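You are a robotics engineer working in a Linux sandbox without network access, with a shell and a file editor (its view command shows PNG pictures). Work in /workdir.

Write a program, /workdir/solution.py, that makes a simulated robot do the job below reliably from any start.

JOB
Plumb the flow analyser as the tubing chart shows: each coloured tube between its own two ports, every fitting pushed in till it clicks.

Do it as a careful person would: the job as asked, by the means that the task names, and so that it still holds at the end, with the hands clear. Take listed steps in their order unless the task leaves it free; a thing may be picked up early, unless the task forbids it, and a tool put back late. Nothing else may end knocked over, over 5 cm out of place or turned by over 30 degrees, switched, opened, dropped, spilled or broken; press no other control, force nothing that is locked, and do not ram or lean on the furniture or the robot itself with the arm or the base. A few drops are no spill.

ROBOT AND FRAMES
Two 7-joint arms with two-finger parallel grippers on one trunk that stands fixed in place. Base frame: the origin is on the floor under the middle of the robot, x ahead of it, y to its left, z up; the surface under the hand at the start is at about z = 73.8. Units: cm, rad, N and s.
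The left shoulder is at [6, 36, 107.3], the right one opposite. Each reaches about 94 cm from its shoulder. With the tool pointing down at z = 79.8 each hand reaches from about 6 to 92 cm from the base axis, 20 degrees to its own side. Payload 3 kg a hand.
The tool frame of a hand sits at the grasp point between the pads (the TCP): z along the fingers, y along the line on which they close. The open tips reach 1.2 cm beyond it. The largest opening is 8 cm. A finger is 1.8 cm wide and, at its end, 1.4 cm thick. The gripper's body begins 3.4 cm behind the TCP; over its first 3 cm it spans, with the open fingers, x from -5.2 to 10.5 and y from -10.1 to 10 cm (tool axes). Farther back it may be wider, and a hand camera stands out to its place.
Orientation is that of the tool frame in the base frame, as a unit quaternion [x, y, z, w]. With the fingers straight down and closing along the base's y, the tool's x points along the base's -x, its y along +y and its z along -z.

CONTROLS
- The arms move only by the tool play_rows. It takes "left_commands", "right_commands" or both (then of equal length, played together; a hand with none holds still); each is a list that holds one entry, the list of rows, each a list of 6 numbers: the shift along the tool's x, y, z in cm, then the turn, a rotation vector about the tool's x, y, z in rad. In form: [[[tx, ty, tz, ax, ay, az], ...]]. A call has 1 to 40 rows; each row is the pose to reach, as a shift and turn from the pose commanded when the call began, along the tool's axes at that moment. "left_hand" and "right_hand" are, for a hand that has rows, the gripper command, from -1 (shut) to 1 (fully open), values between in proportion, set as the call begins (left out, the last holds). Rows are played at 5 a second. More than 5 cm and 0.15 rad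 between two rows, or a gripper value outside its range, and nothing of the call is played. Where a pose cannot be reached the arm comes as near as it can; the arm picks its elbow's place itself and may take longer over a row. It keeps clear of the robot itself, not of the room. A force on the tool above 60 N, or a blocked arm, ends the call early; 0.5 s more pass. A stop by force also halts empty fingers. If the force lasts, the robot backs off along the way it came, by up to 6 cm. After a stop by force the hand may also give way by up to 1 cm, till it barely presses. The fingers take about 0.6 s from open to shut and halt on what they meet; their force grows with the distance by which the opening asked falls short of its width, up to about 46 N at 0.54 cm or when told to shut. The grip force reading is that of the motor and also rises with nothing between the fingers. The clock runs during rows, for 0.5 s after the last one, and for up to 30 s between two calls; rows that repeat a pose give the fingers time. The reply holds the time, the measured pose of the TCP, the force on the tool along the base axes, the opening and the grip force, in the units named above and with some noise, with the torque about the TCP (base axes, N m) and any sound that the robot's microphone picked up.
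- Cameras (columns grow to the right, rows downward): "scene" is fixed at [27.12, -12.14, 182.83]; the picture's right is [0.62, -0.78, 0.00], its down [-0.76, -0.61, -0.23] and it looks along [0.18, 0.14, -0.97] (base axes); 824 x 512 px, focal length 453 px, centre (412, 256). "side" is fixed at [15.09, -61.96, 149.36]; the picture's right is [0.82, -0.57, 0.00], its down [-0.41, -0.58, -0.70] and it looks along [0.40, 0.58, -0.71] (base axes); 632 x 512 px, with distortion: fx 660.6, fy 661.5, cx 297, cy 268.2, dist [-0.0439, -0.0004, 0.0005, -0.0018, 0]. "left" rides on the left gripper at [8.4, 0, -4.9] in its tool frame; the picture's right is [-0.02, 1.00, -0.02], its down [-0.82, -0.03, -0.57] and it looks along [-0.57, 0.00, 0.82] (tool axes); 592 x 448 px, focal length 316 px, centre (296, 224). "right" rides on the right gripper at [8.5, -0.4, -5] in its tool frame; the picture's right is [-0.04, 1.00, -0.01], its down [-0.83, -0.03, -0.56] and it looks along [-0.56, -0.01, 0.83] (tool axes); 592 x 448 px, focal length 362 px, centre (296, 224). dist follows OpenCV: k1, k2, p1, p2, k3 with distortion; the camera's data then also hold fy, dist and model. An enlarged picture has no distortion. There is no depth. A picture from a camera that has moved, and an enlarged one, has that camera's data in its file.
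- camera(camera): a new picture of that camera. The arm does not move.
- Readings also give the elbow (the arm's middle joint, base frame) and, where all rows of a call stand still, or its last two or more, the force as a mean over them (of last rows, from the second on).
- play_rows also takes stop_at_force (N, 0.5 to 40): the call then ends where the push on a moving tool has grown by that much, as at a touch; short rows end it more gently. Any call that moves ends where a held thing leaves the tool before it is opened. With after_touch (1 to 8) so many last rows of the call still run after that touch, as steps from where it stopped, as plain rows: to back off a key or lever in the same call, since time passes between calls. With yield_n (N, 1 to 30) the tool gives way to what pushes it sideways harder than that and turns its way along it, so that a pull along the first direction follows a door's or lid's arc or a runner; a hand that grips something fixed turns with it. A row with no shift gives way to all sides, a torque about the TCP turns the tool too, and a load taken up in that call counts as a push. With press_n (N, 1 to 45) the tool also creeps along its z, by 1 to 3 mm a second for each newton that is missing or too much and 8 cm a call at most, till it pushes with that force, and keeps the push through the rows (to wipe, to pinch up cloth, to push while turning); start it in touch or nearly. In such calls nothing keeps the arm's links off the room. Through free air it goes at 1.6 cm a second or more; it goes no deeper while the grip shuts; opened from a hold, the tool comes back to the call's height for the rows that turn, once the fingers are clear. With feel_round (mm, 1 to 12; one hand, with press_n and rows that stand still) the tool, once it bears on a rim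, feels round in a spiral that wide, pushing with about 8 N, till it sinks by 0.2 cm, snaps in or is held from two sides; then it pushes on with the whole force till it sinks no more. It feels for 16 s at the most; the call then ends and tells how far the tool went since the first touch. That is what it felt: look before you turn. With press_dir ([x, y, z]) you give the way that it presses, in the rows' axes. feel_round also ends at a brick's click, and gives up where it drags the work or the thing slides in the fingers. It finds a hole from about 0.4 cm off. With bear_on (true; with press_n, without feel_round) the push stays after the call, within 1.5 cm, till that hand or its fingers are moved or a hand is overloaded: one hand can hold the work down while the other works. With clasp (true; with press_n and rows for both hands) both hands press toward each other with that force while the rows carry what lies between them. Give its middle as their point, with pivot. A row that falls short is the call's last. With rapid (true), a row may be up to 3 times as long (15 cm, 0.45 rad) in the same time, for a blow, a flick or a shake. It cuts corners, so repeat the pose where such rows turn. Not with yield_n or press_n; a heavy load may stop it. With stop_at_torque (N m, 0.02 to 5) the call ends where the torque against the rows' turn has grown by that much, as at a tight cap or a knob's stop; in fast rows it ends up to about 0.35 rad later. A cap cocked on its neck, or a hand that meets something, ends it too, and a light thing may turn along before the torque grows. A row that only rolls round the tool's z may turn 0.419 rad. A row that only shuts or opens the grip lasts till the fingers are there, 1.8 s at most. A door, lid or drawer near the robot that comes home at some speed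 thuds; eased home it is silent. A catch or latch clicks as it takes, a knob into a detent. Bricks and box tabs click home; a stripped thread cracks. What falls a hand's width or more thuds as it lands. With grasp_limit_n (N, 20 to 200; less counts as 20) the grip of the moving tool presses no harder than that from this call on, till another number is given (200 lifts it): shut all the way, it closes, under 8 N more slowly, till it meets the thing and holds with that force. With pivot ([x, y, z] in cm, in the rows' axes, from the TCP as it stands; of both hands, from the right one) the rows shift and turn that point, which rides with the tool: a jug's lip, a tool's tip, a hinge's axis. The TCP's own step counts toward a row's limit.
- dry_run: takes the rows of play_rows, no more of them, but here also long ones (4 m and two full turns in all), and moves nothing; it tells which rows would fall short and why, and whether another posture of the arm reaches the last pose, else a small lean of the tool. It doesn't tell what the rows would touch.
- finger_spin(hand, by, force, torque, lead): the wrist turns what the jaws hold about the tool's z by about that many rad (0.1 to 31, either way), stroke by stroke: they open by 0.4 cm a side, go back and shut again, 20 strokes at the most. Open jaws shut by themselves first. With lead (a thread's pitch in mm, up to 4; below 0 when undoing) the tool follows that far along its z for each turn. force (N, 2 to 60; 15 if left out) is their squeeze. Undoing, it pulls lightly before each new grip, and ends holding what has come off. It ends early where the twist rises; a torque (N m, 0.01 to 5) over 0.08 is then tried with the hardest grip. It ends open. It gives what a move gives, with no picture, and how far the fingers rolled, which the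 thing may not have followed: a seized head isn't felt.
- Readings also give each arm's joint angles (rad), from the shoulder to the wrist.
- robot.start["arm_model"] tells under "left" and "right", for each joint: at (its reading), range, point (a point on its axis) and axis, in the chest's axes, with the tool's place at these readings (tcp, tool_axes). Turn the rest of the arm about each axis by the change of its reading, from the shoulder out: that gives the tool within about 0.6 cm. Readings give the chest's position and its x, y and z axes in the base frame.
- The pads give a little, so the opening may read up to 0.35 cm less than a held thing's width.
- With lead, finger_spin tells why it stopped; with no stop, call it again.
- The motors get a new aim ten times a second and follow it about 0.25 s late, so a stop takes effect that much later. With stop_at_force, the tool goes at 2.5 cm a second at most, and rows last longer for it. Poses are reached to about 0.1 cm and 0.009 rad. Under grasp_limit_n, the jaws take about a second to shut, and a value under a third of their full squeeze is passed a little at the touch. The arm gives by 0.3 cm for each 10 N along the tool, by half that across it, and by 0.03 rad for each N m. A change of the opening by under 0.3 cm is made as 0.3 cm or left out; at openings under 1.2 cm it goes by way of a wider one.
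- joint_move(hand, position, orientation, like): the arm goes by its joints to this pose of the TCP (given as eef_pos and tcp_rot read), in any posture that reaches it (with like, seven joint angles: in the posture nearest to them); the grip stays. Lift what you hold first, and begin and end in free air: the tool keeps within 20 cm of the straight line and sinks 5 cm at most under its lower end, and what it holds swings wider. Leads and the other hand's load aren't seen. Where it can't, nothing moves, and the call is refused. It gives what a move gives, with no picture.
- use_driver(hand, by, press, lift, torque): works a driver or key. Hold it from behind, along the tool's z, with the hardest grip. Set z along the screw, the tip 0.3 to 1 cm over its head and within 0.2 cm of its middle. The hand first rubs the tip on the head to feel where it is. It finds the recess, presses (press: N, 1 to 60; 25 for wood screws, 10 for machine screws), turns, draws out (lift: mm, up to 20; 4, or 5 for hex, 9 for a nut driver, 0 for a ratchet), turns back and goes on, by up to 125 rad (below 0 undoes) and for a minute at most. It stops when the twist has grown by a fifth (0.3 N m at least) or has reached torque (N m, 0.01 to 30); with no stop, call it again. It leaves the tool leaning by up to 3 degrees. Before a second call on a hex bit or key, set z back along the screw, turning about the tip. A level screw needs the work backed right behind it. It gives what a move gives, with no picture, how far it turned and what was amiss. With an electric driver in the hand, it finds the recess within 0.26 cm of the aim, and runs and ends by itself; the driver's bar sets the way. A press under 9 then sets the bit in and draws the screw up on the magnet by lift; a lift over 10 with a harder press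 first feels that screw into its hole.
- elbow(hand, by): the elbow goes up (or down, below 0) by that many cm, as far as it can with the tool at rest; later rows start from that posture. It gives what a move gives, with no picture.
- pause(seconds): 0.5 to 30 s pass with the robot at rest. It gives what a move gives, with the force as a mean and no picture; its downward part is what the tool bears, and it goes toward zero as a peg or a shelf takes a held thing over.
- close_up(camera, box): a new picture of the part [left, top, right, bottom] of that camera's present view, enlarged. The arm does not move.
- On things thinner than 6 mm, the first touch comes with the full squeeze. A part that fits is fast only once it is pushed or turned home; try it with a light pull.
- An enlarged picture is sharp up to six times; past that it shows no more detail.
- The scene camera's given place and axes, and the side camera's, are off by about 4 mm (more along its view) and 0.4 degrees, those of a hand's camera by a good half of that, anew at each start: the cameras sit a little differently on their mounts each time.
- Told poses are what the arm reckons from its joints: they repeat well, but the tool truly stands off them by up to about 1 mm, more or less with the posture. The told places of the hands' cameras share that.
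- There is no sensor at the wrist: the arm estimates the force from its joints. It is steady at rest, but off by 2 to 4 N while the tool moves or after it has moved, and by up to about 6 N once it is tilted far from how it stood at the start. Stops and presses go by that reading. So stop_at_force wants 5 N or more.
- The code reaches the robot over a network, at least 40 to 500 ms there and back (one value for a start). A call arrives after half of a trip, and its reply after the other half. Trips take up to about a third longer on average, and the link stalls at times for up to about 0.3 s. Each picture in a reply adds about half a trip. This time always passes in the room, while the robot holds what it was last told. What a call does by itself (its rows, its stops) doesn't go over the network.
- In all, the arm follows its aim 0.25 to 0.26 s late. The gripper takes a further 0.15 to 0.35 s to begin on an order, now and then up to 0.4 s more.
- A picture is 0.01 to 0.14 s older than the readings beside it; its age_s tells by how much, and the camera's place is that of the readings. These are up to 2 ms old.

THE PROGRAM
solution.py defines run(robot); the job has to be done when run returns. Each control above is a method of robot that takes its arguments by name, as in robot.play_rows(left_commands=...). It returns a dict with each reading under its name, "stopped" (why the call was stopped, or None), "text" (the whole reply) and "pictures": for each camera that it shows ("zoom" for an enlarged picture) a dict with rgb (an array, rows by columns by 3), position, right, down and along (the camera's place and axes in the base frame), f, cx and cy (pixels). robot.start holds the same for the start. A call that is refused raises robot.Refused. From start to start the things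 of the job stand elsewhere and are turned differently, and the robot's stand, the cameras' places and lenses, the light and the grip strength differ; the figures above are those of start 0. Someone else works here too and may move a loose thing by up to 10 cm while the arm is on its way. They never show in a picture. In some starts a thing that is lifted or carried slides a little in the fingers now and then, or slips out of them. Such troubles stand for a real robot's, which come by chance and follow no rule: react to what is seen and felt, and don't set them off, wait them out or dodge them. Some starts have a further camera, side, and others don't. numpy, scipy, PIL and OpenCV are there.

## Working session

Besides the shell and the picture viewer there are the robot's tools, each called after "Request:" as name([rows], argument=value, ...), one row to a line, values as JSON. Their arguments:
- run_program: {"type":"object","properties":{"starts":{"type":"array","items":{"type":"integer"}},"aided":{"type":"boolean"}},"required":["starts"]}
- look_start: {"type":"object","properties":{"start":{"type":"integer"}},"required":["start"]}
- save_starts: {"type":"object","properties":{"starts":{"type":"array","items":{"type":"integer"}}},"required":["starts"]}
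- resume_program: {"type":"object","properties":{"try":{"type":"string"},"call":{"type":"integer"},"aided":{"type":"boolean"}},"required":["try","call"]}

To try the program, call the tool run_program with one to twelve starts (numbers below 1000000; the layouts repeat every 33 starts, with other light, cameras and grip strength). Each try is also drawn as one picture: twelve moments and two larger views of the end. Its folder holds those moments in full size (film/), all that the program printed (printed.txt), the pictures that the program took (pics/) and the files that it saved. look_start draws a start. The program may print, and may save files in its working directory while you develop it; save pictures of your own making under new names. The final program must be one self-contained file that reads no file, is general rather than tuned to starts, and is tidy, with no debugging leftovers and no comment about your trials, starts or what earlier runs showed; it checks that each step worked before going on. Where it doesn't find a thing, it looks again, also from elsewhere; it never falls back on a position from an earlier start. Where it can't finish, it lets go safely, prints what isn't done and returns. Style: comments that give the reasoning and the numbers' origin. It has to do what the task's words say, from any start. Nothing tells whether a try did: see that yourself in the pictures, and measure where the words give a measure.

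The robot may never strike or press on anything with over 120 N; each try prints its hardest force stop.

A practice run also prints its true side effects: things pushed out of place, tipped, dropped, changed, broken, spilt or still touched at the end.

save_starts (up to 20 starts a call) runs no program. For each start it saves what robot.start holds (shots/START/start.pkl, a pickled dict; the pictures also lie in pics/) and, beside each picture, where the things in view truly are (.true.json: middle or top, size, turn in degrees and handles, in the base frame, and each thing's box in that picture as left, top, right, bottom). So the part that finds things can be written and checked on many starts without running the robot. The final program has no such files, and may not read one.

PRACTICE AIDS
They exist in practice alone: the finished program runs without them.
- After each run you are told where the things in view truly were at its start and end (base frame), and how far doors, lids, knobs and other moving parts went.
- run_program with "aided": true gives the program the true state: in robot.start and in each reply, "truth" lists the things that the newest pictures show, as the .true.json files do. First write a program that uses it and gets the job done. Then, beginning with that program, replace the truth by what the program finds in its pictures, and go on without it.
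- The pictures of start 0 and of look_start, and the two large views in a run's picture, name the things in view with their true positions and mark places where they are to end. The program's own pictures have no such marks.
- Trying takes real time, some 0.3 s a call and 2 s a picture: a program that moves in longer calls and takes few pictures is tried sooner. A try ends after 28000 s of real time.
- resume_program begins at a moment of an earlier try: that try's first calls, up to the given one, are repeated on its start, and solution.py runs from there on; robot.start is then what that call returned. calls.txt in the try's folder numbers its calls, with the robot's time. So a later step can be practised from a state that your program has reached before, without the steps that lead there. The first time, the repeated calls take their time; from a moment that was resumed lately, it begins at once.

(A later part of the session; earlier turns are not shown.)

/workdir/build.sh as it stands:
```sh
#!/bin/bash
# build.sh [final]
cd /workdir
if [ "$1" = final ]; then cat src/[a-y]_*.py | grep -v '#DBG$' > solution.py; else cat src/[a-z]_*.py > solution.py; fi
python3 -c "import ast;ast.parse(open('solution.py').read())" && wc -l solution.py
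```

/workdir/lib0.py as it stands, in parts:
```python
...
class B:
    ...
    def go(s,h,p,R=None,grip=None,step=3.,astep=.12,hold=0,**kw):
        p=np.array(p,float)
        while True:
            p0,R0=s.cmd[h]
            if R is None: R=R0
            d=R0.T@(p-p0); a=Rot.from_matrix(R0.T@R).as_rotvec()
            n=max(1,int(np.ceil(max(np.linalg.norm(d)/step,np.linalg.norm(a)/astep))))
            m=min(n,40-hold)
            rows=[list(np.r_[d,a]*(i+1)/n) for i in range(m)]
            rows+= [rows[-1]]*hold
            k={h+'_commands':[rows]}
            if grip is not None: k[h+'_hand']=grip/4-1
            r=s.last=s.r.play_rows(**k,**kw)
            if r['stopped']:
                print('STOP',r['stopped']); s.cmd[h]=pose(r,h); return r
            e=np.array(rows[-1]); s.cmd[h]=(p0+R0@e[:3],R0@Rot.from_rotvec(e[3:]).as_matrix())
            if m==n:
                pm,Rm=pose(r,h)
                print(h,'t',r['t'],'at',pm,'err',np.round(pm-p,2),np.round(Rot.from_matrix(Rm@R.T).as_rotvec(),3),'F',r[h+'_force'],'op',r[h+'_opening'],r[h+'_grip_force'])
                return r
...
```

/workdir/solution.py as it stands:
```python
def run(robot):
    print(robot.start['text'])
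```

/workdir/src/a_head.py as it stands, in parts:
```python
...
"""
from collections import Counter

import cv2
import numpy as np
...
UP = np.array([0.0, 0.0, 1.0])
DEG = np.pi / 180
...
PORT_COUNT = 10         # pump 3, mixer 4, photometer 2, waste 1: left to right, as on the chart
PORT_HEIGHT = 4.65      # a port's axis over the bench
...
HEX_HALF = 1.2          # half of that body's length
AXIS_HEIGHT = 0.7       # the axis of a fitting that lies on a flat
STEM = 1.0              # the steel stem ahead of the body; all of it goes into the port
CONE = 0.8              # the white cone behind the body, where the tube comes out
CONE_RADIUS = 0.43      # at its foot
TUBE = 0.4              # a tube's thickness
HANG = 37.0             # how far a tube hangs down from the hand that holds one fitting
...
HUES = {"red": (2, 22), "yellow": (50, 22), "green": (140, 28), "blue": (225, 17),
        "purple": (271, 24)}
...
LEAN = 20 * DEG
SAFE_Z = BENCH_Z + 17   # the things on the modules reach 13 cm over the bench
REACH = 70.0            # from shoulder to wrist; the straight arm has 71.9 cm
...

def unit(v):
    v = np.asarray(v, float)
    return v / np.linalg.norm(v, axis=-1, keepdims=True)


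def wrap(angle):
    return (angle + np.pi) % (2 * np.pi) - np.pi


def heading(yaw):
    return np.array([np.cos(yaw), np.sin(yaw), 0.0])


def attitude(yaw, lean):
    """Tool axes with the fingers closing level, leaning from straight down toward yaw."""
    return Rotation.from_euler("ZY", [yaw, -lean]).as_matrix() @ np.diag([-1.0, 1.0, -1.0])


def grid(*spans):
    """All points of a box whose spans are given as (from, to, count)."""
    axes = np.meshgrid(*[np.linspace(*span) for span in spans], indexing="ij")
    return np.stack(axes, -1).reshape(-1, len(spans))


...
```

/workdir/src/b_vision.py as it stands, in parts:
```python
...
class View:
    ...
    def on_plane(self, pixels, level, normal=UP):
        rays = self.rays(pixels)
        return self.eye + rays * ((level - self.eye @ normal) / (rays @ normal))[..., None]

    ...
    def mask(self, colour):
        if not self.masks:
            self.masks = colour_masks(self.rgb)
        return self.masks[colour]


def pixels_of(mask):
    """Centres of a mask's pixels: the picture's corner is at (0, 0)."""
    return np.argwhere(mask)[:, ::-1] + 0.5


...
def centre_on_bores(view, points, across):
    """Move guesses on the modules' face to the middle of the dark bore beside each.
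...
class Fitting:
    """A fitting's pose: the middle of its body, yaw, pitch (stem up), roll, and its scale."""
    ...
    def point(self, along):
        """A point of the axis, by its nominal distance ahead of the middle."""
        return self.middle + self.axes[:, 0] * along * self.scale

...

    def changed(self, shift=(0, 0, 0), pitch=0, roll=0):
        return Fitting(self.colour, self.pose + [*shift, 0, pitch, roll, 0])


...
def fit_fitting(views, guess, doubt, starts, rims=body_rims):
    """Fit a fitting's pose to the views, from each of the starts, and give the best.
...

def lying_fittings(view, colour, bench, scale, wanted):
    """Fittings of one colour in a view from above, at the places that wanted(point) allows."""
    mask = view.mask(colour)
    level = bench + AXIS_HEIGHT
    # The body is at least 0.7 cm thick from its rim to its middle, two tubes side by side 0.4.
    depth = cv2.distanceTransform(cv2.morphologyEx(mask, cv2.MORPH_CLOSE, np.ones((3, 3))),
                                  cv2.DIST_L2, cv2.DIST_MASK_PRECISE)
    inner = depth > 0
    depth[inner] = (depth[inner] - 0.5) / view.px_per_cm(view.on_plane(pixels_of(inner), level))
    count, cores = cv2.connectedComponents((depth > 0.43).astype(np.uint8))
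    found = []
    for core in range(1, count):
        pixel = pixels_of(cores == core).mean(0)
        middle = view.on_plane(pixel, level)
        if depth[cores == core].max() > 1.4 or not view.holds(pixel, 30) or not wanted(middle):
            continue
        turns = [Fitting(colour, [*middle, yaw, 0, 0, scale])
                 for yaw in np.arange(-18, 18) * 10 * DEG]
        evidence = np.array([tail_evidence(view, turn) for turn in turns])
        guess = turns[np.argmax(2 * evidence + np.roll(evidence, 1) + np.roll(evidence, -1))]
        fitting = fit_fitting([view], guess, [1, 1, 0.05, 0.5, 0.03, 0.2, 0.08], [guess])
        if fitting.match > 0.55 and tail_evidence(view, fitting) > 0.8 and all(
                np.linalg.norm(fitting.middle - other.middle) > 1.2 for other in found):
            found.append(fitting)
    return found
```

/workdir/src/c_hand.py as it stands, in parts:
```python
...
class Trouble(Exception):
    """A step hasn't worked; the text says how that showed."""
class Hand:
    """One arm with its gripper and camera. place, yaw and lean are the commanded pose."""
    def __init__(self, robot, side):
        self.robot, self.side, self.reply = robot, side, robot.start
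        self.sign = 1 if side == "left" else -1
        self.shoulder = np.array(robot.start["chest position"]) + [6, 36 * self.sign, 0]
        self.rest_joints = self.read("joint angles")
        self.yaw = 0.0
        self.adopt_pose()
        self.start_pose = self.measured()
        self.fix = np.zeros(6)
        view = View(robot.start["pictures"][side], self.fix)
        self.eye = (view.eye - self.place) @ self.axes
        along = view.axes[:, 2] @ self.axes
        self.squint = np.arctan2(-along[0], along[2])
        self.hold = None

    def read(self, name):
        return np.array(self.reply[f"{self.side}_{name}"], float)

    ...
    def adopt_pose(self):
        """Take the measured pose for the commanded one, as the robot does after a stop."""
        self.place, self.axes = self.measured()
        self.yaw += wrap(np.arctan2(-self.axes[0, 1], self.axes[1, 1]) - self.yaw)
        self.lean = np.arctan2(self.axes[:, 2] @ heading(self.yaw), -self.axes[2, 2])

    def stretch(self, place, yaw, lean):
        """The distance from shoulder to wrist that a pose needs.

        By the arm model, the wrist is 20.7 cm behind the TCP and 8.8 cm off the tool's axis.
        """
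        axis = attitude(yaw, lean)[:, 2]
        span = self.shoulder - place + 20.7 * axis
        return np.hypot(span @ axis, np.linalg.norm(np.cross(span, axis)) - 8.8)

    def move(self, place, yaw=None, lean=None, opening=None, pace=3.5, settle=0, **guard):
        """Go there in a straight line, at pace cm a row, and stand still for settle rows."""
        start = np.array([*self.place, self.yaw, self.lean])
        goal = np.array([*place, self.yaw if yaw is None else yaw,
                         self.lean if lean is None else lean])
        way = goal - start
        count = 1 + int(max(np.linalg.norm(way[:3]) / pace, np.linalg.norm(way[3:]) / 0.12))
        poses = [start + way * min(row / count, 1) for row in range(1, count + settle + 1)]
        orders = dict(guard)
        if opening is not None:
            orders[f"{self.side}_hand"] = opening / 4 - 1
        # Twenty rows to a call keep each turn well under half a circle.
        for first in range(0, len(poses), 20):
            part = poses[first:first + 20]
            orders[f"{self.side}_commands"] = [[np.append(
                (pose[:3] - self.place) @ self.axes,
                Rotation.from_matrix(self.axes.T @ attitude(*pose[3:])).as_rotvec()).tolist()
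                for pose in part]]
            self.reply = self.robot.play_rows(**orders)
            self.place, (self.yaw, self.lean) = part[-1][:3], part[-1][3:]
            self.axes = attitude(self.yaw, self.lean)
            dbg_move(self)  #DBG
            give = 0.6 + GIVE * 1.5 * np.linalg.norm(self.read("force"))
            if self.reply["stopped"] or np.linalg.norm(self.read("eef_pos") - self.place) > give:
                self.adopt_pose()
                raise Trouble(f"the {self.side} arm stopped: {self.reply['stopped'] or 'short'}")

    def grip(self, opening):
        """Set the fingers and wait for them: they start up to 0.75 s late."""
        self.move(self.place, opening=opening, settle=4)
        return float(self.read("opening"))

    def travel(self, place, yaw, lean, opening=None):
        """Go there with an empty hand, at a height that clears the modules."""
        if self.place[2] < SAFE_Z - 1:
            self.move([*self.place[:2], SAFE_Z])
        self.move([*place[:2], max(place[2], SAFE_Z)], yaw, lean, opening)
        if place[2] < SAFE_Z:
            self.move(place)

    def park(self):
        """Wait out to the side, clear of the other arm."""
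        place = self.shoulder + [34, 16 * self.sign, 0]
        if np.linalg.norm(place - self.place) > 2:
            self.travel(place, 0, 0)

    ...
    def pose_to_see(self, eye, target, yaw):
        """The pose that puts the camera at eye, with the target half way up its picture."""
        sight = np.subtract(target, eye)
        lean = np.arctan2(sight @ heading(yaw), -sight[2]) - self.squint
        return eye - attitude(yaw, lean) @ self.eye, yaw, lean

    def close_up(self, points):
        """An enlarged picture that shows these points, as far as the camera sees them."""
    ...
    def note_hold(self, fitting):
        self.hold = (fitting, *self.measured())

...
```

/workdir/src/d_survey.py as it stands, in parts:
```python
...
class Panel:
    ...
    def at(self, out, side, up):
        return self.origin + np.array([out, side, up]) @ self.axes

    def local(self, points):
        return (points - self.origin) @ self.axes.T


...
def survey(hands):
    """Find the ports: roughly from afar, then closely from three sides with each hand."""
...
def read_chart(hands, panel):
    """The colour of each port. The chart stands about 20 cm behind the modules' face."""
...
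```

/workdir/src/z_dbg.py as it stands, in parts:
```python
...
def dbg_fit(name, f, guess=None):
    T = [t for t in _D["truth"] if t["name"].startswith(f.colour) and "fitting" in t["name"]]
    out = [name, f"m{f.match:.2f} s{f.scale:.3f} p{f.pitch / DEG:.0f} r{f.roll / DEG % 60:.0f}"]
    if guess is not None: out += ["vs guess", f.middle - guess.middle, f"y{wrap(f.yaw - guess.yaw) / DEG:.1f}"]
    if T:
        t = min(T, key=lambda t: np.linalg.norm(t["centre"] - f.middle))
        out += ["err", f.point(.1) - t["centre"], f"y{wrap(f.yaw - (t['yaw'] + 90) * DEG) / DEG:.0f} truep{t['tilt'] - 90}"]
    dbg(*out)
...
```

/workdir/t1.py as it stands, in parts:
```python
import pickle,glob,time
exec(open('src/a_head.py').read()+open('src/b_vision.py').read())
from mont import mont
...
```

View /workdir/my/a.png

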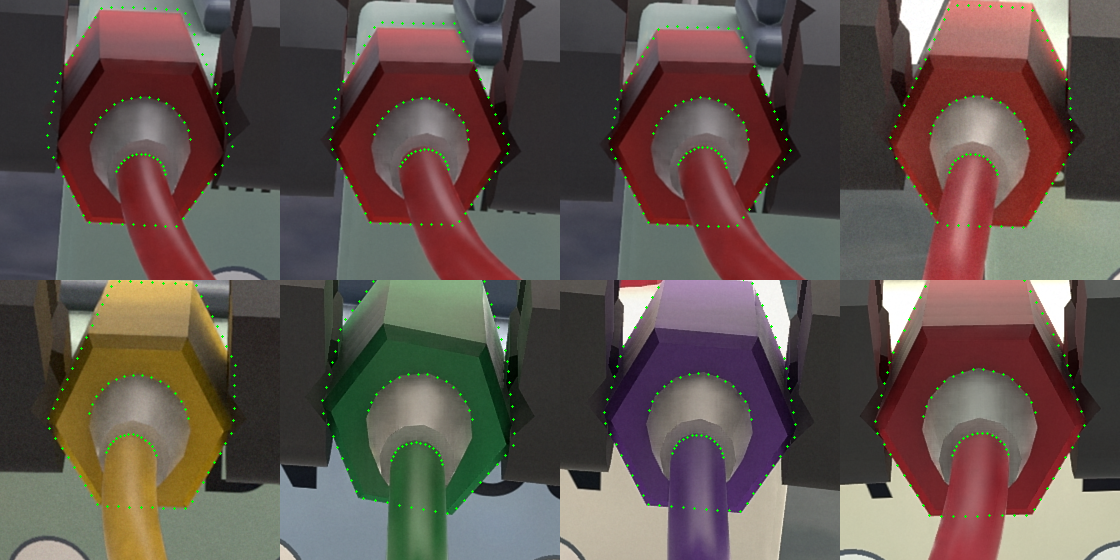

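```bash
cd /workdir && python3 - <<'E'
s=open('src/c_hand.py').read()
a=s.index('    def stretch'); b=s.index('    def move')
s=s[:a]+'''    def strain(self, place, yaw, lean):
        """How much of the arm's reach or of its wrist's turn a pose needs; 1 is the limit.

        By the arm model, the wrist is 20.7 cm behind the TCP and 8.8 cm off the tool's axis,
        and it turns the hand 164 degrees either way from a heading 45 degrees inward of the arm.
        """
        axis, span = attitude(yaw, lean)[:, 2], place - self.shoulder
        twist = yaw - np.arctan2(span[1], span[0]) + 45 * DEG * self.sign
        stretch = np.hypot(span @ axis - 20.7, np.linalg.norm(np.cross(span, axis)) - 8.8)
        return max(stretch / REACH, abs(twist) / TWIST)

'''+s[b:]
a=s.index('    def travel'); b=s.index('    def park')
s=s[:a]+'''    def rise(self):
        """Lift the empty hand out from among the tubes.

        A plugged tube can catch on the step behind a pad. It comes off when the hand goes back
        down and a little along the pull, which puts the slack tube midway between the fingers.
        """
        low = self.place
        for shift in (2, 4, -2, 6, 0):
            try:
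                if self.place[2] < SAFE_Z - 1:
                    self.move([*self.place[:2], SAFE_Z], stop_at_force=SNAG)
                return
            except Trouble:
                across = self.axes[:, 1] * np.sign(self.axes[:, 1] @ self.read("force"))
                with suppress(Trouble):
                    self.move(low + 1.5 * UP, opening=5, stop_at_force=SNAG)
                    self.move(self.place + shift * across, stop_at_force=SNAG)
        raise Trouble(f"the {self.side} hand is caught")

    def unwind(self):
        """With the upper arm upright, its two rolling joints can wind up against each other
        till they are at their ends. Go back to a posture like the first one."""
        if np.abs(self.read("joint angles") - self.rest_joints)[[0, 2]].max() > 1.5:
            dbg("unwind", self.side, self.read("joint angles"))  #DBG
            self.move([min(self.place[0], 50), self.place[1], SAFE_Z + 17], 0, 0)
            with suppress(self.robot.Refused):
                self.reply = self.robot.joint_move(
                    hand=self.side, position=self.place.tolist(), like=self.rest_joints.tolist(),
                    orientation=Rotation.from_matrix(self.axes).as_quat().tolist())
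                self.adopt_pose()
            dbg("unwound", self.read("joint angles"), self.reply["stopped"])  #DBG

    def travel(self, place, yaw, lean, opening=None):
        """Go there with an empty hand, at a height that clears the modules."""
        self.rise()
        self.unwind()
        self.move([*place[:2], max(place[2], SAFE_Z)], yaw, lean, opening)
        if place[2] < SAFE_Z:
            self.move(place, stop_at_force=SNAG)

'''+s[b:]
open('src/c_hand.py','w').write(s)
s=open('src/a_head.py').read()
s=s.replace('from collections import Counter\n','from collections import Counter\nfrom contextlib import suppress\n')
s=s.replace('GIVE = ','TWIST = 145 * DEG       # of the wrist\'s 164 degrees; leaning sideways uses up the rest\nSNAG = 9.0              # a pull that counts as caught; the force reading is off by up to 6 N\nGIVE = ')
open('src/a_head.py','w').write(s)
s=open('src/b_vision.py').read()
s=s.replace('bench, scale, wanted','bench, wanted').replace('yaw, 0, 0, scale]','yaw, 0, 0, 1]')
open('src/b_vision.py','w').write(s)
s=open('src/d_survey.py').read()
s+='''

class Layout:
    """The loose fittings and all tubes before the modules, as seen from above."""

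    def __init__(self, panel):
        self.panel, self.fittings = panel, []
        self.tubes = {colour: np.zeros((0, 3)) for colour in HUES}

    def on_bench(self, points):
        out, side, _ = self.panel.local(points).T
        return (out > 0.4) & (out < 45) & (np.abs(side) < 62)

    def add(self, view):
        for colour in HUES:
            points = view.on_plane(pixels_of(view.mask(colour))[::3], self.panel.bench + TUBE)
            self.tubes[colour] = np.vstack([self.tubes[colour], points[self.on_bench(points)]])
            for new in lying_fittings(view, colour, self.panel.bench, self.on_bench):
                if not self.find(new, 1.5):
                    self.fittings.append(new)

    def find(self, fitting, within):
        return next((seen for seen in self.fittings if seen.colour == fitting.colour
                     and np.linalg.norm(seen.middle - fitting.middle) < within), None)

    def points_of(self, colours):
        return np.vstack([np.zeros((0, 3))] + [self.tubes[colour] for colour in colours])

    def bight(self, fitting):
        """1 if the rest of its tube lies to the left of a fitting, -1 if to the right."""
        left = heading(fitting.yaw + 90 * DEG)
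        return 1 if np.mean((self.tubes[fitting.colour] - fitting.middle) @ left) > 0 else -1

    def trace(self, fitting):
        """Follow the tube back from a fitting, 1 cm at a time: places, and yaws toward it."""
        place = fitting.point(-HEX_HALF - CONE) * [1, 1, 0] + self.panel.bench * UP
        back, course = -heading(fitting.yaw), []
        for _ in range(14):
            span = (self.tubes[fitting.colour] - place) * [1, 1, 0]
            far = np.linalg.norm(span, axis=1)
            onward = (far > 0.5) & (far < 1.8) & (span @ back > 0.75 * far)
            if not onward.any():
                break
            back = unit(span[onward].mean(0))
            place = place + back
            course.append((place, np.arctan2(-back[1], -back[0])))
        return course

    def room(self, points, place, yaw):
        """How far to either side of a grasp the strip that the fingers come down on is free."""
        span = points - place
        across = np.abs(span @ heading(yaw + 90 * DEG))
        return across[np.abs(span @ heading(yaw)) < 1.6].min(initial=np.inf)

    def hindrance(self, fitting, place, yaw, fixed):
        """What is in the way of a grasp on this fitting or its tube; fixed tubes are plugged.

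        The open fingers take up the room from 1.3 to 2.8 cm on each side. They can stand on a
        tube that lies on the bench, but not on a fitting, and a plugged tube arches over the
        bench: between the fingers it would be caught.
        """
        bodies = [other.point(along) for other in self.fittings if other is not fitting
                  for along in (-1.5, 0, 1.5)]
        room = self.room(self.points_of(set(HUES) - {fitting.colour}), place, yaw)
        if (room < 0.55 or self.room(self.points_of(fixed - {fitting.colour}), place, yaw) < 1.7
                or self.room(np.reshape(bodies, (-1, 3)), place, yaw) < 3.6):
            return BLOCKED
        return CROWDED if room < 2.9 else CLEAR

    def clear_spot(self, colour, outs, sides, shunned):
        """The place in a patch of the bench with most room round it, the more central the better."""
        spots = np.array([self.panel.at(*spot, 0) for spot in grid((*outs, 7), (*sides, 11))])
        taken = np.vstack([self.points_of(set(HUES) - {colour}), self.panel.origin, *shunned])
        room = cKDTree(taken[:, :2]).query(spots[:, :2])[0]
        off_centre = np.linalg.norm(spots - spots.mean(0), axis=1)
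        return spots[np.argmax(np.minimum(room, 4.5) - 0.1 * off_centre)]
'''
open('src/d_survey.py','w').write(s)
s=open('src/a_head.py').read()
s=s.replace('\n\ndef unit','\n# How hard a fitting is to get at; the numbers are its cost in the choice of the next one.\nCLEAR, CROWDED, BLOCKED = 0, 2, 10\n\n\ndef unit',1)
open('src/a_head.py','w').write(s)
E
cat > src/e_job.py <<'E'


# ---------------------------------------------------------------------------------- the job

# Points on the hand that can meet something, in the tool's axes: the open fingers, their knees,
# the body, the block on its front, and the camera.
HAND_SHAPE = np.vstack([grid((-0.9, 0.9, 2), (-2.8, 2.8, 7), (-1, 1.2, 2)),
                        grid((-0.9, 0.9, 2), (-3.9, 3.9, 7), (-3, -1.9, 2)),
                        grid((-2.2, 2.2, 3), (-10.1, 10.1, 15), (-9, -3.4, 3)),
                        grid((-5.2, -3, 2), (-1.6, 1.6, 3), (-7.9, -4.3, 2)),
                        grid((7.2, 10.5, 2), (-2.5, 2.5, 4), (-8.1, -4.8, 2))])


class Job:
    def __init__(self, hands):
        self.hands, self.hand = hands, hands[0]
        self.panel = survey(hands)
        self.colours = read_chart(hands, self.panel)
        self.plugged = {}           # port: the scale of the fitting that is home in it
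        self.refuge = None          # the pose in which to put down what the hand holds
        self.failed_at = []         # where fittings lay that couldn't be taken
        self.failures = Counter()   # by colour
        self.colour = None
        dbg("panel", self.panel.origin, self.panel.yaw / DEG, self.colours)  #DBG

    # -- what is known

    def ports_of(self, colour):
        return [port for port in range(PORT_COUNT) if self.colours[port] == colour]

    def open_ports(self, colour):
        return [port for port in self.ports_of(colour) if port not in self.plugged]

    def fits(self, place, yaw, lean):
        """Whether the hand in this pose clears the modules and the plugged fittings."""
        out, side, up = self.panel.local(place + HAND_SHAPE @ attitude(yaw, lean).T).T
        beside = np.abs(side[:, None] - self.panel.sides[list(self.plugged)]).min(1, initial=9)
        on_fitting = (out < 2 * HEX_HALF + CONE + 0.4) & (beside < 1.5) & (up < PORT_HEIGHT + 1.2)
        return not np.any(on_fitting | (out < 0.5) & (up < 14))

    def hindrance(self, layout, fitting, place, yaw, lean):
        if not self.fits(place, yaw, lean) or abs(wrap(yaw - self.panel.yaw)) > 110 * DEG:
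            return BLOCKED
        return layout.hindrance(fitting, place, yaw, {self.colours[p] for p in self.plugged})

    def covering(self, layout, colour):
        """The cost of plugging a tube now, for the loose fittings that its arch would cover.

        The arch is about half an ellipse, 34 cm long, between the cones of its two fittings.
        """
        left, right = self.panel.sides[self.ports_of(colour)]
        half, turn = (left - right) / 2, np.linspace(0, np.pi, 40)
        depth = np.sqrt(max(2 * (34 / np.pi) ** 2 - half ** 2, 0))
        arch = cKDTree(np.column_stack([2 * HEX_HALF + CONE + depth * np.sin(turn),
                                        right + half * (1 + np.cos(turn))]))
        cost = 0
        for other in set(HUES) - {colour}:
            gaps = [arch.query(self.panel.local(fitting.middle)[:2])[0]
                    for fitting in layout.fittings if fitting.colour == other]
            covered = np.interp(gaps, (1.5, 4, 12), (1, 0.1, 0))
            cost += covered.sum() + BLOCKED * min(covered, default=0)
        return cost

    # -- looking and choosing

    def use(self, hand):
        self.hand = hand
        for other in self.hands:
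            if other is not hand:
                other.park()

    def look(self, eye, target, hands):
        """A view from eye toward target, by the one of these hands that gets there best."""
        poses = {hand: hand.pose_to_see(eye, target, self.panel.yaw) for hand in hands}
        self.use(min(hands, key=lambda hand: hand.strain(*poses[hand])))
        place, yaw, lean = poses[self.hand]
        self.hand.travel(self.within_reach(place, yaw, lean), yaw, lean, opening=8)
        return self.hand.view()

    def within_reach(self, place, yaw, lean):
        """The place, or the nearest to it toward the shoulder that the hand in use reaches."""
        for _ in range(20):
            if self.hand.strain(place, yaw, lean) > 1:
                place = place + unit((self.hand.shoulder - place) * [1, 1, 0])
        return place

    def scan(self, colours, sides):
        """Look down from one station after another till the loose fittings are all seen."""
        panel, layout = self.panel, Layout(self.panel)
        stations = [(26, side) for side in sides] + [(16, 0), (20, 36), (20, -36), (34, 8)]
        for out, side in stations:
            layout.add(self.look(panel.at(out, side, 40), panel.at(out - 15, side, 0), self.hands))
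            seen = Counter(fitting.colour for fitting in layout.fittings)
            if all(seen[colour] >= len(self.open_ports(colour)) for colour in colours):
                break
        dbg("scan", [(f.colour[0], *panel.local(f.middle)[:2].round().astype(int).tolist(), round((f.yaw - panel.yaw) / DEG)) for f in layout.fittings])  #DBG
        return layout

    def choose(self, layout, colours):
        """The fitting to take next, its port, and the hand for it.

        The left end of a tube goes to its left port, so that it keeps the bend it has.
        """
        options = []
        for fitting in layout.fittings:
            if fitting.colour not in colours:
                continue
            port = self.open_ports(fitting.colour)[-1 if layout.bight(fitting) > 0 else 0]
            cost = (self.hindrance(layout, fitting, *fitting.grasp())
                    + self.covering(layout, fitting.colour) + 4 * self.failures_at(fitting))
            for hand in self.hands:
                to_take = hand.strain(*fitting.grasp())
                to_plug = hand.strain(self.panel.ports[port], self.panel.yaw, LEAN)
                # The free end is laid to the bight's side, and is easier to take on the inside.
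                extra = (3 * max(to_take, to_plug) + 30 * (to_take > 1) + 15 * (to_plug > 1)
                         + 0.3 * (layout.bight(fitting) == hand.sign))
                options.append((cost + extra, fitting, port, hand))
        if not options:
            raise Trouble(f"no loose fitting is seen of: {', '.join(colours)}")
        return min(options, key=lambda option: option[0])[1:]

    def failures_at(self, fitting):
        return sum(np.linalg.norm(place - fitting.middle) < 2 for place in self.failed_at)

    def spot_beside(self, layout, port, way):
        """Where a tube's free end is to lie once its other end is in this port: far enough out
        for the hand to fit before the modules, and near enough to leave the tube slack."""
        side = self.panel.sides[port]
        return layout.clear_spot(self.colours[port], (14, 19), (side + 8 * way, side + 18 * way),
                                 self.failed_at)

    def resting_pose(self, layout, colour, side):
        """A clear place near this side for a loose fitting, and the yaw that it rests in."""
        first, second = self.ports_of(colour)
        for port, way in ((first, -1), (second, 1)):
            if port in self.plugged:
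                return self.spot_beside(layout, port, way), self.panel.yaw + way * 50 * DEG
        spot = layout.clear_spot(colour, (12, 22), (side - 9, side + 9), self.failed_at)
        return spot, self.panel.yaw

    # -- taking and putting down

    def lower(self, place):
        """Go straight down to the place, or till the fingers rest lightly on something."""
        hand, rest = self.hand, self.hand.read("force")[2]
        with suppress(Trouble):
            hand.move(place, stop_at_force=SNAG)
        if hand.read("force")[2] - rest > 4:
            hand.move([*hand.place[:2], hand.read("eef_pos")[2] + 0.03])
        return hand.read("eef_pos")[2] - place[2]

    def take_fitting(self, top, fitting, crowded):
        """Fix the fitting's pose with a second, slanting view from just above, and grip it."""
        hand = self.hand
        place, yaw, lean = fitting.grasp()
        hand.travel(place + 6 * UP, yaw, lean, opening=OPEN)
        fitting = fit_fitting([top, hand.view()], fitting, [0.5, 0.5, 0.5, 0.2, 0.2, 0.3, 0.04],
                              [fitting, fitting.changed((0, 0, 0.5), roll=0.4)])
        dbg_fit("two", fitting)  #DBG
        if fitting.match < 0.5:
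            raise Trouble("the fitting isn't where it was seen")
        place, yaw, lean = fitting.grasp()
        # Beside another tube the pads stay above that, so as not to pinch it too.
        place[2] = max(place[2], self.panel.bench + FINGER_DROP + (TUBE if crowded else 0))
        hand.move(place + 4 * UP, yaw, stop_at_force=SNAG)
        short = self.lower(place)
        if short > 0.45:
            raise Trouble("the fingers came down on something")
        self.refuge = (hand.place, yaw, lean)
        width = hand.grip(0) / fitting.scale
        dbg("grasp", width, "short", short, "crowded", crowded, hand.read("force"), hand.read("grip_force"), hand.read("joint angles"))  #DBG
        # The pads give, so the opening reads 1.3 across the flats and 1.5 across the corners.
        if not 1.2 < width < 1.6:
            raise Trouble("the fingers didn't close on the fitting alone")
        hand.note_hold(fitting)

    def drag_clear(self, layout, fitting):
        """Bring a fitting that can't be taken where it lies to a clear place, by its tube."""
        hand, grasps = self.hand, []
        for behind, (place, toward) in enumerate(layout.trace(fitting)[2:], 5):
            yaw = self.panel.yaw + wrap(2 * (toward - self.panel.yaw)) / 2
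            pose = (place + 1.1 * UP, yaw, 0)
            cost = 3 * self.hindrance(layout, fitting, *pose) + 30 * (hand.strain(*pose) > 1)
            grasps.append((cost + behind, behind, toward, pose))
        cost, behind, toward, (place, yaw, lean) = min(
            grasps, key=lambda grasp: grasp[0], default=(np.inf, 0, 0, (0, 0, 0)))
        dbg("drag", cost, behind, len(grasps))  #DBG
        if cost > 30:
            raise Trouble("there is no room to take the fitting or its tube")
        hand.travel(place + 3 * UP, yaw, lean, opening=2)
        self.lower(place - 0.15 * UP)
        self.refuge = (hand.place, yaw, lean)
        width = hand.grip(0)
        dbg("tube", width, hand.read("eef_pos") - place)  #DBG
        if not 0.1 < width < 1.4 * TUBE:
            raise Trouble("the fingers didn't close on the tube alone")
        spot, rest_yaw = self.resting_pose(layout, fitting.colour, self.panel.local(place)[1])
        turn = np.clip(wrap(rest_yaw - toward), *(np.array([-80, 80]) * DEG + self.panel.yaw - yaw))
        hand.move(hand.place + 8 * UP, stop_at_force=SNAG)
        self.refuge = (spot - behind * heading(toward + turn) + 1.5 * UP, yaw + turn, lean)
        self.put_down()

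    def put_down(self):
        """Lay what the hand holds on the bench, from above, and lift the hand."""
        hand = self.hand
        if self.refuge and hand.read("opening") > 0.1:
            place, yaw, lean = self.refuge
            place = self.within_reach(place, yaw, lean)
            with suppress(Trouble):
                if np.linalg.norm((place - hand.place)[:2]) > 2:
                    high = max(hand.place[2], self.panel.bench + 9)
                    hand.move([*hand.place[:2], high], stop_at_force=SNAG)
                    hand.move([*place[:2], high], yaw, lean, stop_at_force=SNAG)
            self.lower([*hand.place[:2], place[2]])
        if self.refuge:
            hand.grip(OPEN)
        self.refuge = None
        hand.rise()

    def carry_tube(self, layout, port, way):
        """Hoist the tube till it hangs free of the others, and lay it down before its ports.

        It hangs 6.5 cm behind the hand, and its free end stays where it first touches the bench.
        """
        hand, panel = self.hand, self.panel
        top = panel.at(14, panel.local(hand.place)[1], HANG + 7)
        hand.move(self.within_reach(top, panel.yaw, LEAN), panel.yaw, stop_at_force=SNAG)
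        spot = self.spot_beside(layout, port, way)
        dbg("spot", panel.local(spot))  #DBG
        over = self.within_reach(spot + 6.5 * panel.ahead + (HANG + 7) * UP, panel.yaw, LEAN)
        hand.move(over, pace=1.5, settle=8)
        place, yaw = self.resting_pose(layout, self.colours[port], panel.sides[port])
        self.refuge = (place + (FINGER_DROP + 0.2) * UP, yaw, LEAN)
        hand.move(over - 13 * UP, pace=1.5)
        hand.move(panel.at(9, panel.sides[port] + 4 * way, 16), pace=1.5)

    # -- plugging

    def see_held(self, *also):
        """Measure how the fitting sits in the fingers: it may have slid, rolled or tipped."""
        hand, guess = self.hand, self.hand.held()
        view = hand.close_up(np.vstack([guess.middle + grid(*[(-1.3, 1.3, 2)] * 3), *also]))
        starts = [guess.changed(pitch=pitch, roll=roll) for pitch in (0, -0.3, 0.3)
                  for roll in (0, 30 * DEG)]
        fitting = fit_fitting([view], guess, [0.3, 0.3, 0.3, 0.02, 0.3, 1, 0.01], starts, tail_rims)
        dbg_fit("held", fitting, guess)  #DBG
        if fitting.match < 0.55:
            raise Trouble("the fitting isn't seen to sit well in the fingers")
        hand.note_hold(fitting)
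        return view

    def line_up(self, port, way):
        """Bring the stem before the port. Gives the TCP's place with the fitting home.

        Fitting and port are seen in one picture, so the errors of arm and camera cancel. The
        hand stands off to the side that the tube bends to, where that doesn't hide the port.
        """
        hand, panel, aim = self.hand, self.panel, self.panel.ports[port]
        hand.move(panel.at(9, panel.sides[port] + 2.5 * way, PORT_HEIGHT + 6.5), panel.yaw, LEAN,
                  stop_at_force=SNAG)
        view = self.see_held(aim + grid((0, 0, 1), (-1.2, 1.2, 2), (-1.2, 1.2, 2)))
        (seen,), (clarity,) = centre_on_bores(view, aim[None], panel.left)
        dbg("port", port, (panel.axes @ (seen - aim))[1:], clarity)  #DBG
        if clarity > 0.45:
            aim = seen
        held = hand.held()
        yaw, lean = hand.yaw + wrap(panel.yaw - held.yaw), hand.lean - held.pitch
        home = aim - hand.held(np.zeros(3), attitude(yaw, lean)).point(HEX_HALF)
        # The pads' front corner is 1.3 cm ahead of the TCP; half the stem has to go in at least.
        if abs(held.pitch) > 20 * DEG or panel.local(home)[0] < 1.3 - STEM / 2:
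            raise Trouble("the fitting has slid too far in the fingers")
        hand.move(home - 3 * panel.ahead, yaw, lean, stop_at_force=SNAG)
        hand.move(home - (STEM + 0.5) * panel.ahead, pace=0.5, settle=3)
        return home

    def push(self, home, limit):
        """Push along the port's axis in steps of 2 mm. Gives SNAPPED, ENTERED or MISSED.

        The arm gives sideways under the load, and a cocked fitting jams: so each step steers
        back to the axis, yielding a little to a side force, and a stiff one is wiggled.
        """
        hand, panel = self.hand, self.panel
        rest, touch, wiggles = hand.read("force"), None, 0
        log = []  #DBG
        while "snap" not in hand.reply["text"]:
            force, off = hand.read("force") - rest, hand.read("eef_pos") - home
            push, depth = -force @ panel.ahead, off @ panel.ahead
            if push > 3 or depth > -.6: log.append(f"{depth:.2f}:{push:.0f}")  #DBG
            if touch is None and push > 4:
                touch = (push, depth)
            # In the bore, 10 N more take the stem about 0.25 cm on; on the face it stands still.
            if touch and push > touch[0] + 10 and depth < touch[1] + 0.07 and limit < FULL_PUSH:
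                dbg("push MISSED", " ".join(log))  #DBG
                return MISSED
            if depth > 0.3 or wiggles > 12:
                dbg("push ENTERED", " ".join(log), "|", panel.axes @ off, panel.axes @ force)  #DBG
                return ENTERED
            off -= 0.025 * force * (push > 4)
            if push > 22:
                wiggles += 1
                off -= 0.12 * heading(wiggles * 60 * DEG)[:2] @ panel.axes[1:]
            steer = 0.8 * (off - (off @ panel.ahead) * panel.ahead)
            hand.move(hand.place + 0.2 * (push < limit) * panel.ahead - steer)
        # The snap comes up to 2 mm before the stop.
        hand.move(hand.place + 0.25 * panel.ahead)
        dbg("push ok", " ".join(log), "|", panel.axes @ (hand.read("eef_pos") - home), panel.axes @ (hand.read("force") - rest), hand.read("opening"))  #DBG
        return SNAPPED

    def let_go(self):
        """Take the push off, so that the arm doesn't spring forward, and open the fingers."""
        self.hand.move(self.hand.read("eef_pos"))
        self.hand.grip(OPEN)

    def seat(self, port, scale):
        """Push a fitting that sticks in its port home by its rear face, the fingers closed
        loosely round the cone: this doesn't hang on the pads' friction."""
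        hand, panel = self.hand, self.panel
        home = panel.ports[port] + 0.85 * UP - (2 * HEX_HALF * scale + 1.25) * panel.ahead
        hand.move(home - (STEM + 0.2) * panel.ahead, panel.yaw, LEAN, stop_at_force=SNAG)
        hand.grip(2 * CONE_RADIUS * scale + 0.12)
        snapped = self.push(home, FULL_PUSH) == SNAPPED
        self.let_go()
        return snapped

    def plug(self, port, way):
        hand, panel = self.hand, self.panel
        for _ in range(3):
            home, scale = self.line_up(port, way), hand.held().scale
            outcome = self.push(home, GRIP_PUSH)
            if outcome != MISSED:
                self.let_go()
                if outcome == SNAPPED or self.seat(port, scale):
                    self.plugged[port], self.refuge = scale, None
                    hand.rise()
                    return
                # The fingers are just behind the body now: take it again, to pull it out.
                hand.move(hand.place + 1.85 * panel.ahead, stop_at_force=SNAG)
                if hand.grip(0) < 1.1:
                    raise Trouble("the fitting has fallen out of its port")
                middle = hand.place + 0.6 * panel.ahead - 0.85 * UP
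                hand.note_hold(Fitting(self.colours[port], [*middle, panel.yaw, 0, 0, scale]))
            hand.move(hand.read("eef_pos") - 3 * panel.ahead, pace=0.5)
        raise Trouble("the fitting didn't snap in")

    # -- the whole

    def step(self, colours):
        """Plug one fitting, or else bring one to where it can be taken."""
        panel = self.panel
        begun = [colour for colour in colours if len(self.open_ports(colour)) == 1]
        self.colour = (begun or colours)[0]
        if begun:
            colours = begun[:1]
            layout = self.scan(colours, [panel.sides[self.ports_of(self.colour)].mean()])
        else:
            layout = self.scan(colours, [22, -22])
        fitting, port, hand = self.choose(layout, colours)
        self.colour = fitting.colour
        dbg("==", fitting.colour, port, hand.side, "t", hand.reply["t"])  #DBG
        top = self.look(fitting.middle + 26 * UP - 7 * panel.ahead,
                        fitting.middle + 3 * panel.ahead, [hand])
        close = Layout(panel)
        close.add(top)
        fitting = close.find(fitting, 2.5)
        if not fitting:
            raise Trouble("the fitting isn't where it was seen")
        hindrance = self.hindrance(close, fitting, *fitting.grasp())
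        tried = self.failures_at(fitting)
        self.failed_at.append(fitting.middle)
        if hindrance == BLOCKED or tried >= 2 or hand.strain(*fitting.grasp()) > 1.02:
            dbg("blocked", hindrance, tried, hand.strain(*fitting.grasp()), self.fits(*fitting.grasp()))  #DBG
            if begun or tried:
                self.drag_clear(close, fitting)
            return
        self.take_fitting(top, fitting, hindrance == CROWDED)
        hand.move([*hand.place[:2], panel.bench + 11], stop_at_force=SNAG)
        way = 1 if port == self.ports_of(self.colour)[1] else -1
        if hand.strain(panel.ports[port], panel.yaw, LEAN) > 1:
            spot, yaw = self.resting_pose(layout, self.colour, -panel.origin[1])
            self.refuge = (spot + (FINGER_DROP + 0.2) * UP, yaw, LEAN)
            self.put_down()
            return
        if not begun:
            self.carry_tube(layout, port, way)
        self.failed_at.pop()
        self.plug(port, way)

    def inspect(self, port):
        """Look at a plugged port: the fitting has to be there, with no gap to the face."""
        panel, scale = self.panel, self.plugged[port]
        middle = panel.ports[port] - HEX_HALF * scale * panel.ahead
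        guess = Fitting(self.colours[port], [*middle, panel.yaw, 0, 0, scale])
        for side in (0, 6, -6):
            view = self.look(middle + np.array([11, side, 20]) @ panel.axes, middle, self.hands)
            seen = fit_fitting([view], guess, [0.5, 0.1, 0.05, 0.03, 0.03, 1, 0.01],
                               [guess, guess.changed(roll=30 * DEG)])
            dbg("inspect", port, seen.match, panel.local(seen.point(HEX_HALF))[0])  #DBG
            if seen.match > 0.45 and panel.local(seen.point(HEX_HALF))[0] < 0.3:
                return
        if seen.match > 0.45:
            self.hand.travel(seen.point(-3) + 0.85 * UP, panel.yaw, LEAN, opening=OPEN)
            self.seat(port, scale)
        else:
            del self.plugged[port]
        raise Trouble("a fitting wasn't home")

    def finish(self):
        """Work till all is plugged and seen to be so; give a tube up after eight failures."""
        for _ in range(50):
            hopeful = [colour for colour in HUES if self.failures[colour] < 8]
            colours = [colour for colour in hopeful if self.open_ports(colour)]
            try:
                self.put_down()
                if colours:
                    self.step(colours)
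                    continue
                for port in sorted(self.plugged):
                    self.colour = self.colours[port]
                    if self.colour in hopeful:
                        self.inspect(port)
                break
            except Trouble as trouble:
                print(f"{self.colour} tube: {trouble}")
                dbg("TROUBLE", self.colour, str(trouble)[:60])  #DBG
                self.failures[self.colour] += 1
        return [colour for colour in HUES if self.open_ports(colour) or self.failures[colour] >= 8]


def run(robot):
    hands = [Hand(robot, "left"), Hand(robot, "right")]
    try:
        undone = Job(hands).finish()
        print(f"Not done: the {', '.join(undone)} tube." if undone else "All ten fittings are home.")
    except Trouble as trouble:
        print(f"No tube is plumbed: {trouble}.")
    for hand in hands:
        with suppress(Trouble):
            hand.park()
E
python3 - <<'E'
s=open('/workdir/src/a_head.py').read()
s=s.replace('CLEAR, CROWDED, BLOCKED = 0, 2, 10\n','CLEAR, CROWDED, BLOCKED = 0, 2, 10\n# How a push ends.\nSNAPPED, ENTERED, MISSED = "snapped", "entered", "missed"\n')
s=s.replace('SAFE_Z = ','''FINGER_DROP = 1.48      # from the TCP down to the fingers' lowest corner, at that lean
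OPEN = 2.6              # leaves 0.5 cm on each side of a fitting, and clears its neighbours
GRIP_PUSH = 28.0        # pushed harder than this, a fitting slides or tips between the pads
FULL_PUSH = 44.0        # push fits take up to 42 N; the arm stops at 60 N
SAFE_Z = ''',1)
open('/workdir/src/a_head.py','w').write(s)
s=open('/workdir/src/b_vision.py').read()
s=s.replace('''    def changed(''','''    def grasp(self):
        """The hand's pose to take it: the pads on its rear, the front 0.5 cm sticking out."""
        return self.point(-0.6) + (FINGER_DROP + 0.1 - AXIS_HEIGHT) * UP, wrap(self.yaw), LEAN

    def changed(''')
open('/workdir/src/b_vision.py','w').write(s)
s=open('/workdir/src/c_hand.py').read()
s=s.replace('''raise Trouble(f"the {self.side} arm stopped: {self.reply['stopped'] or 'short'}")''','''raise Trouble(f"the {self.side} arm stopped short")''')
open('/workdir/src/c_hand.py','w').write(s)
E
cat > d.sh <<'E'
#!/bin/bash
# d.sh run start [grep args]
r=$1; s=$2; shift 2
sed -e 's/the force on the tool changed by as much.*tool got/FORCE/' -e 's/(the readings are.*measured one//' /workdir/runs/${r}_start$s/dbg.txt | cut -c1-210 | grep -E "${@:-.}"
E
chmod +x d.sh; ./build.sh; python3 -m pyflakes solution.py 2>&1 | head
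```

```text
1224 solution.py
python3.13: No module named pyflakes
```

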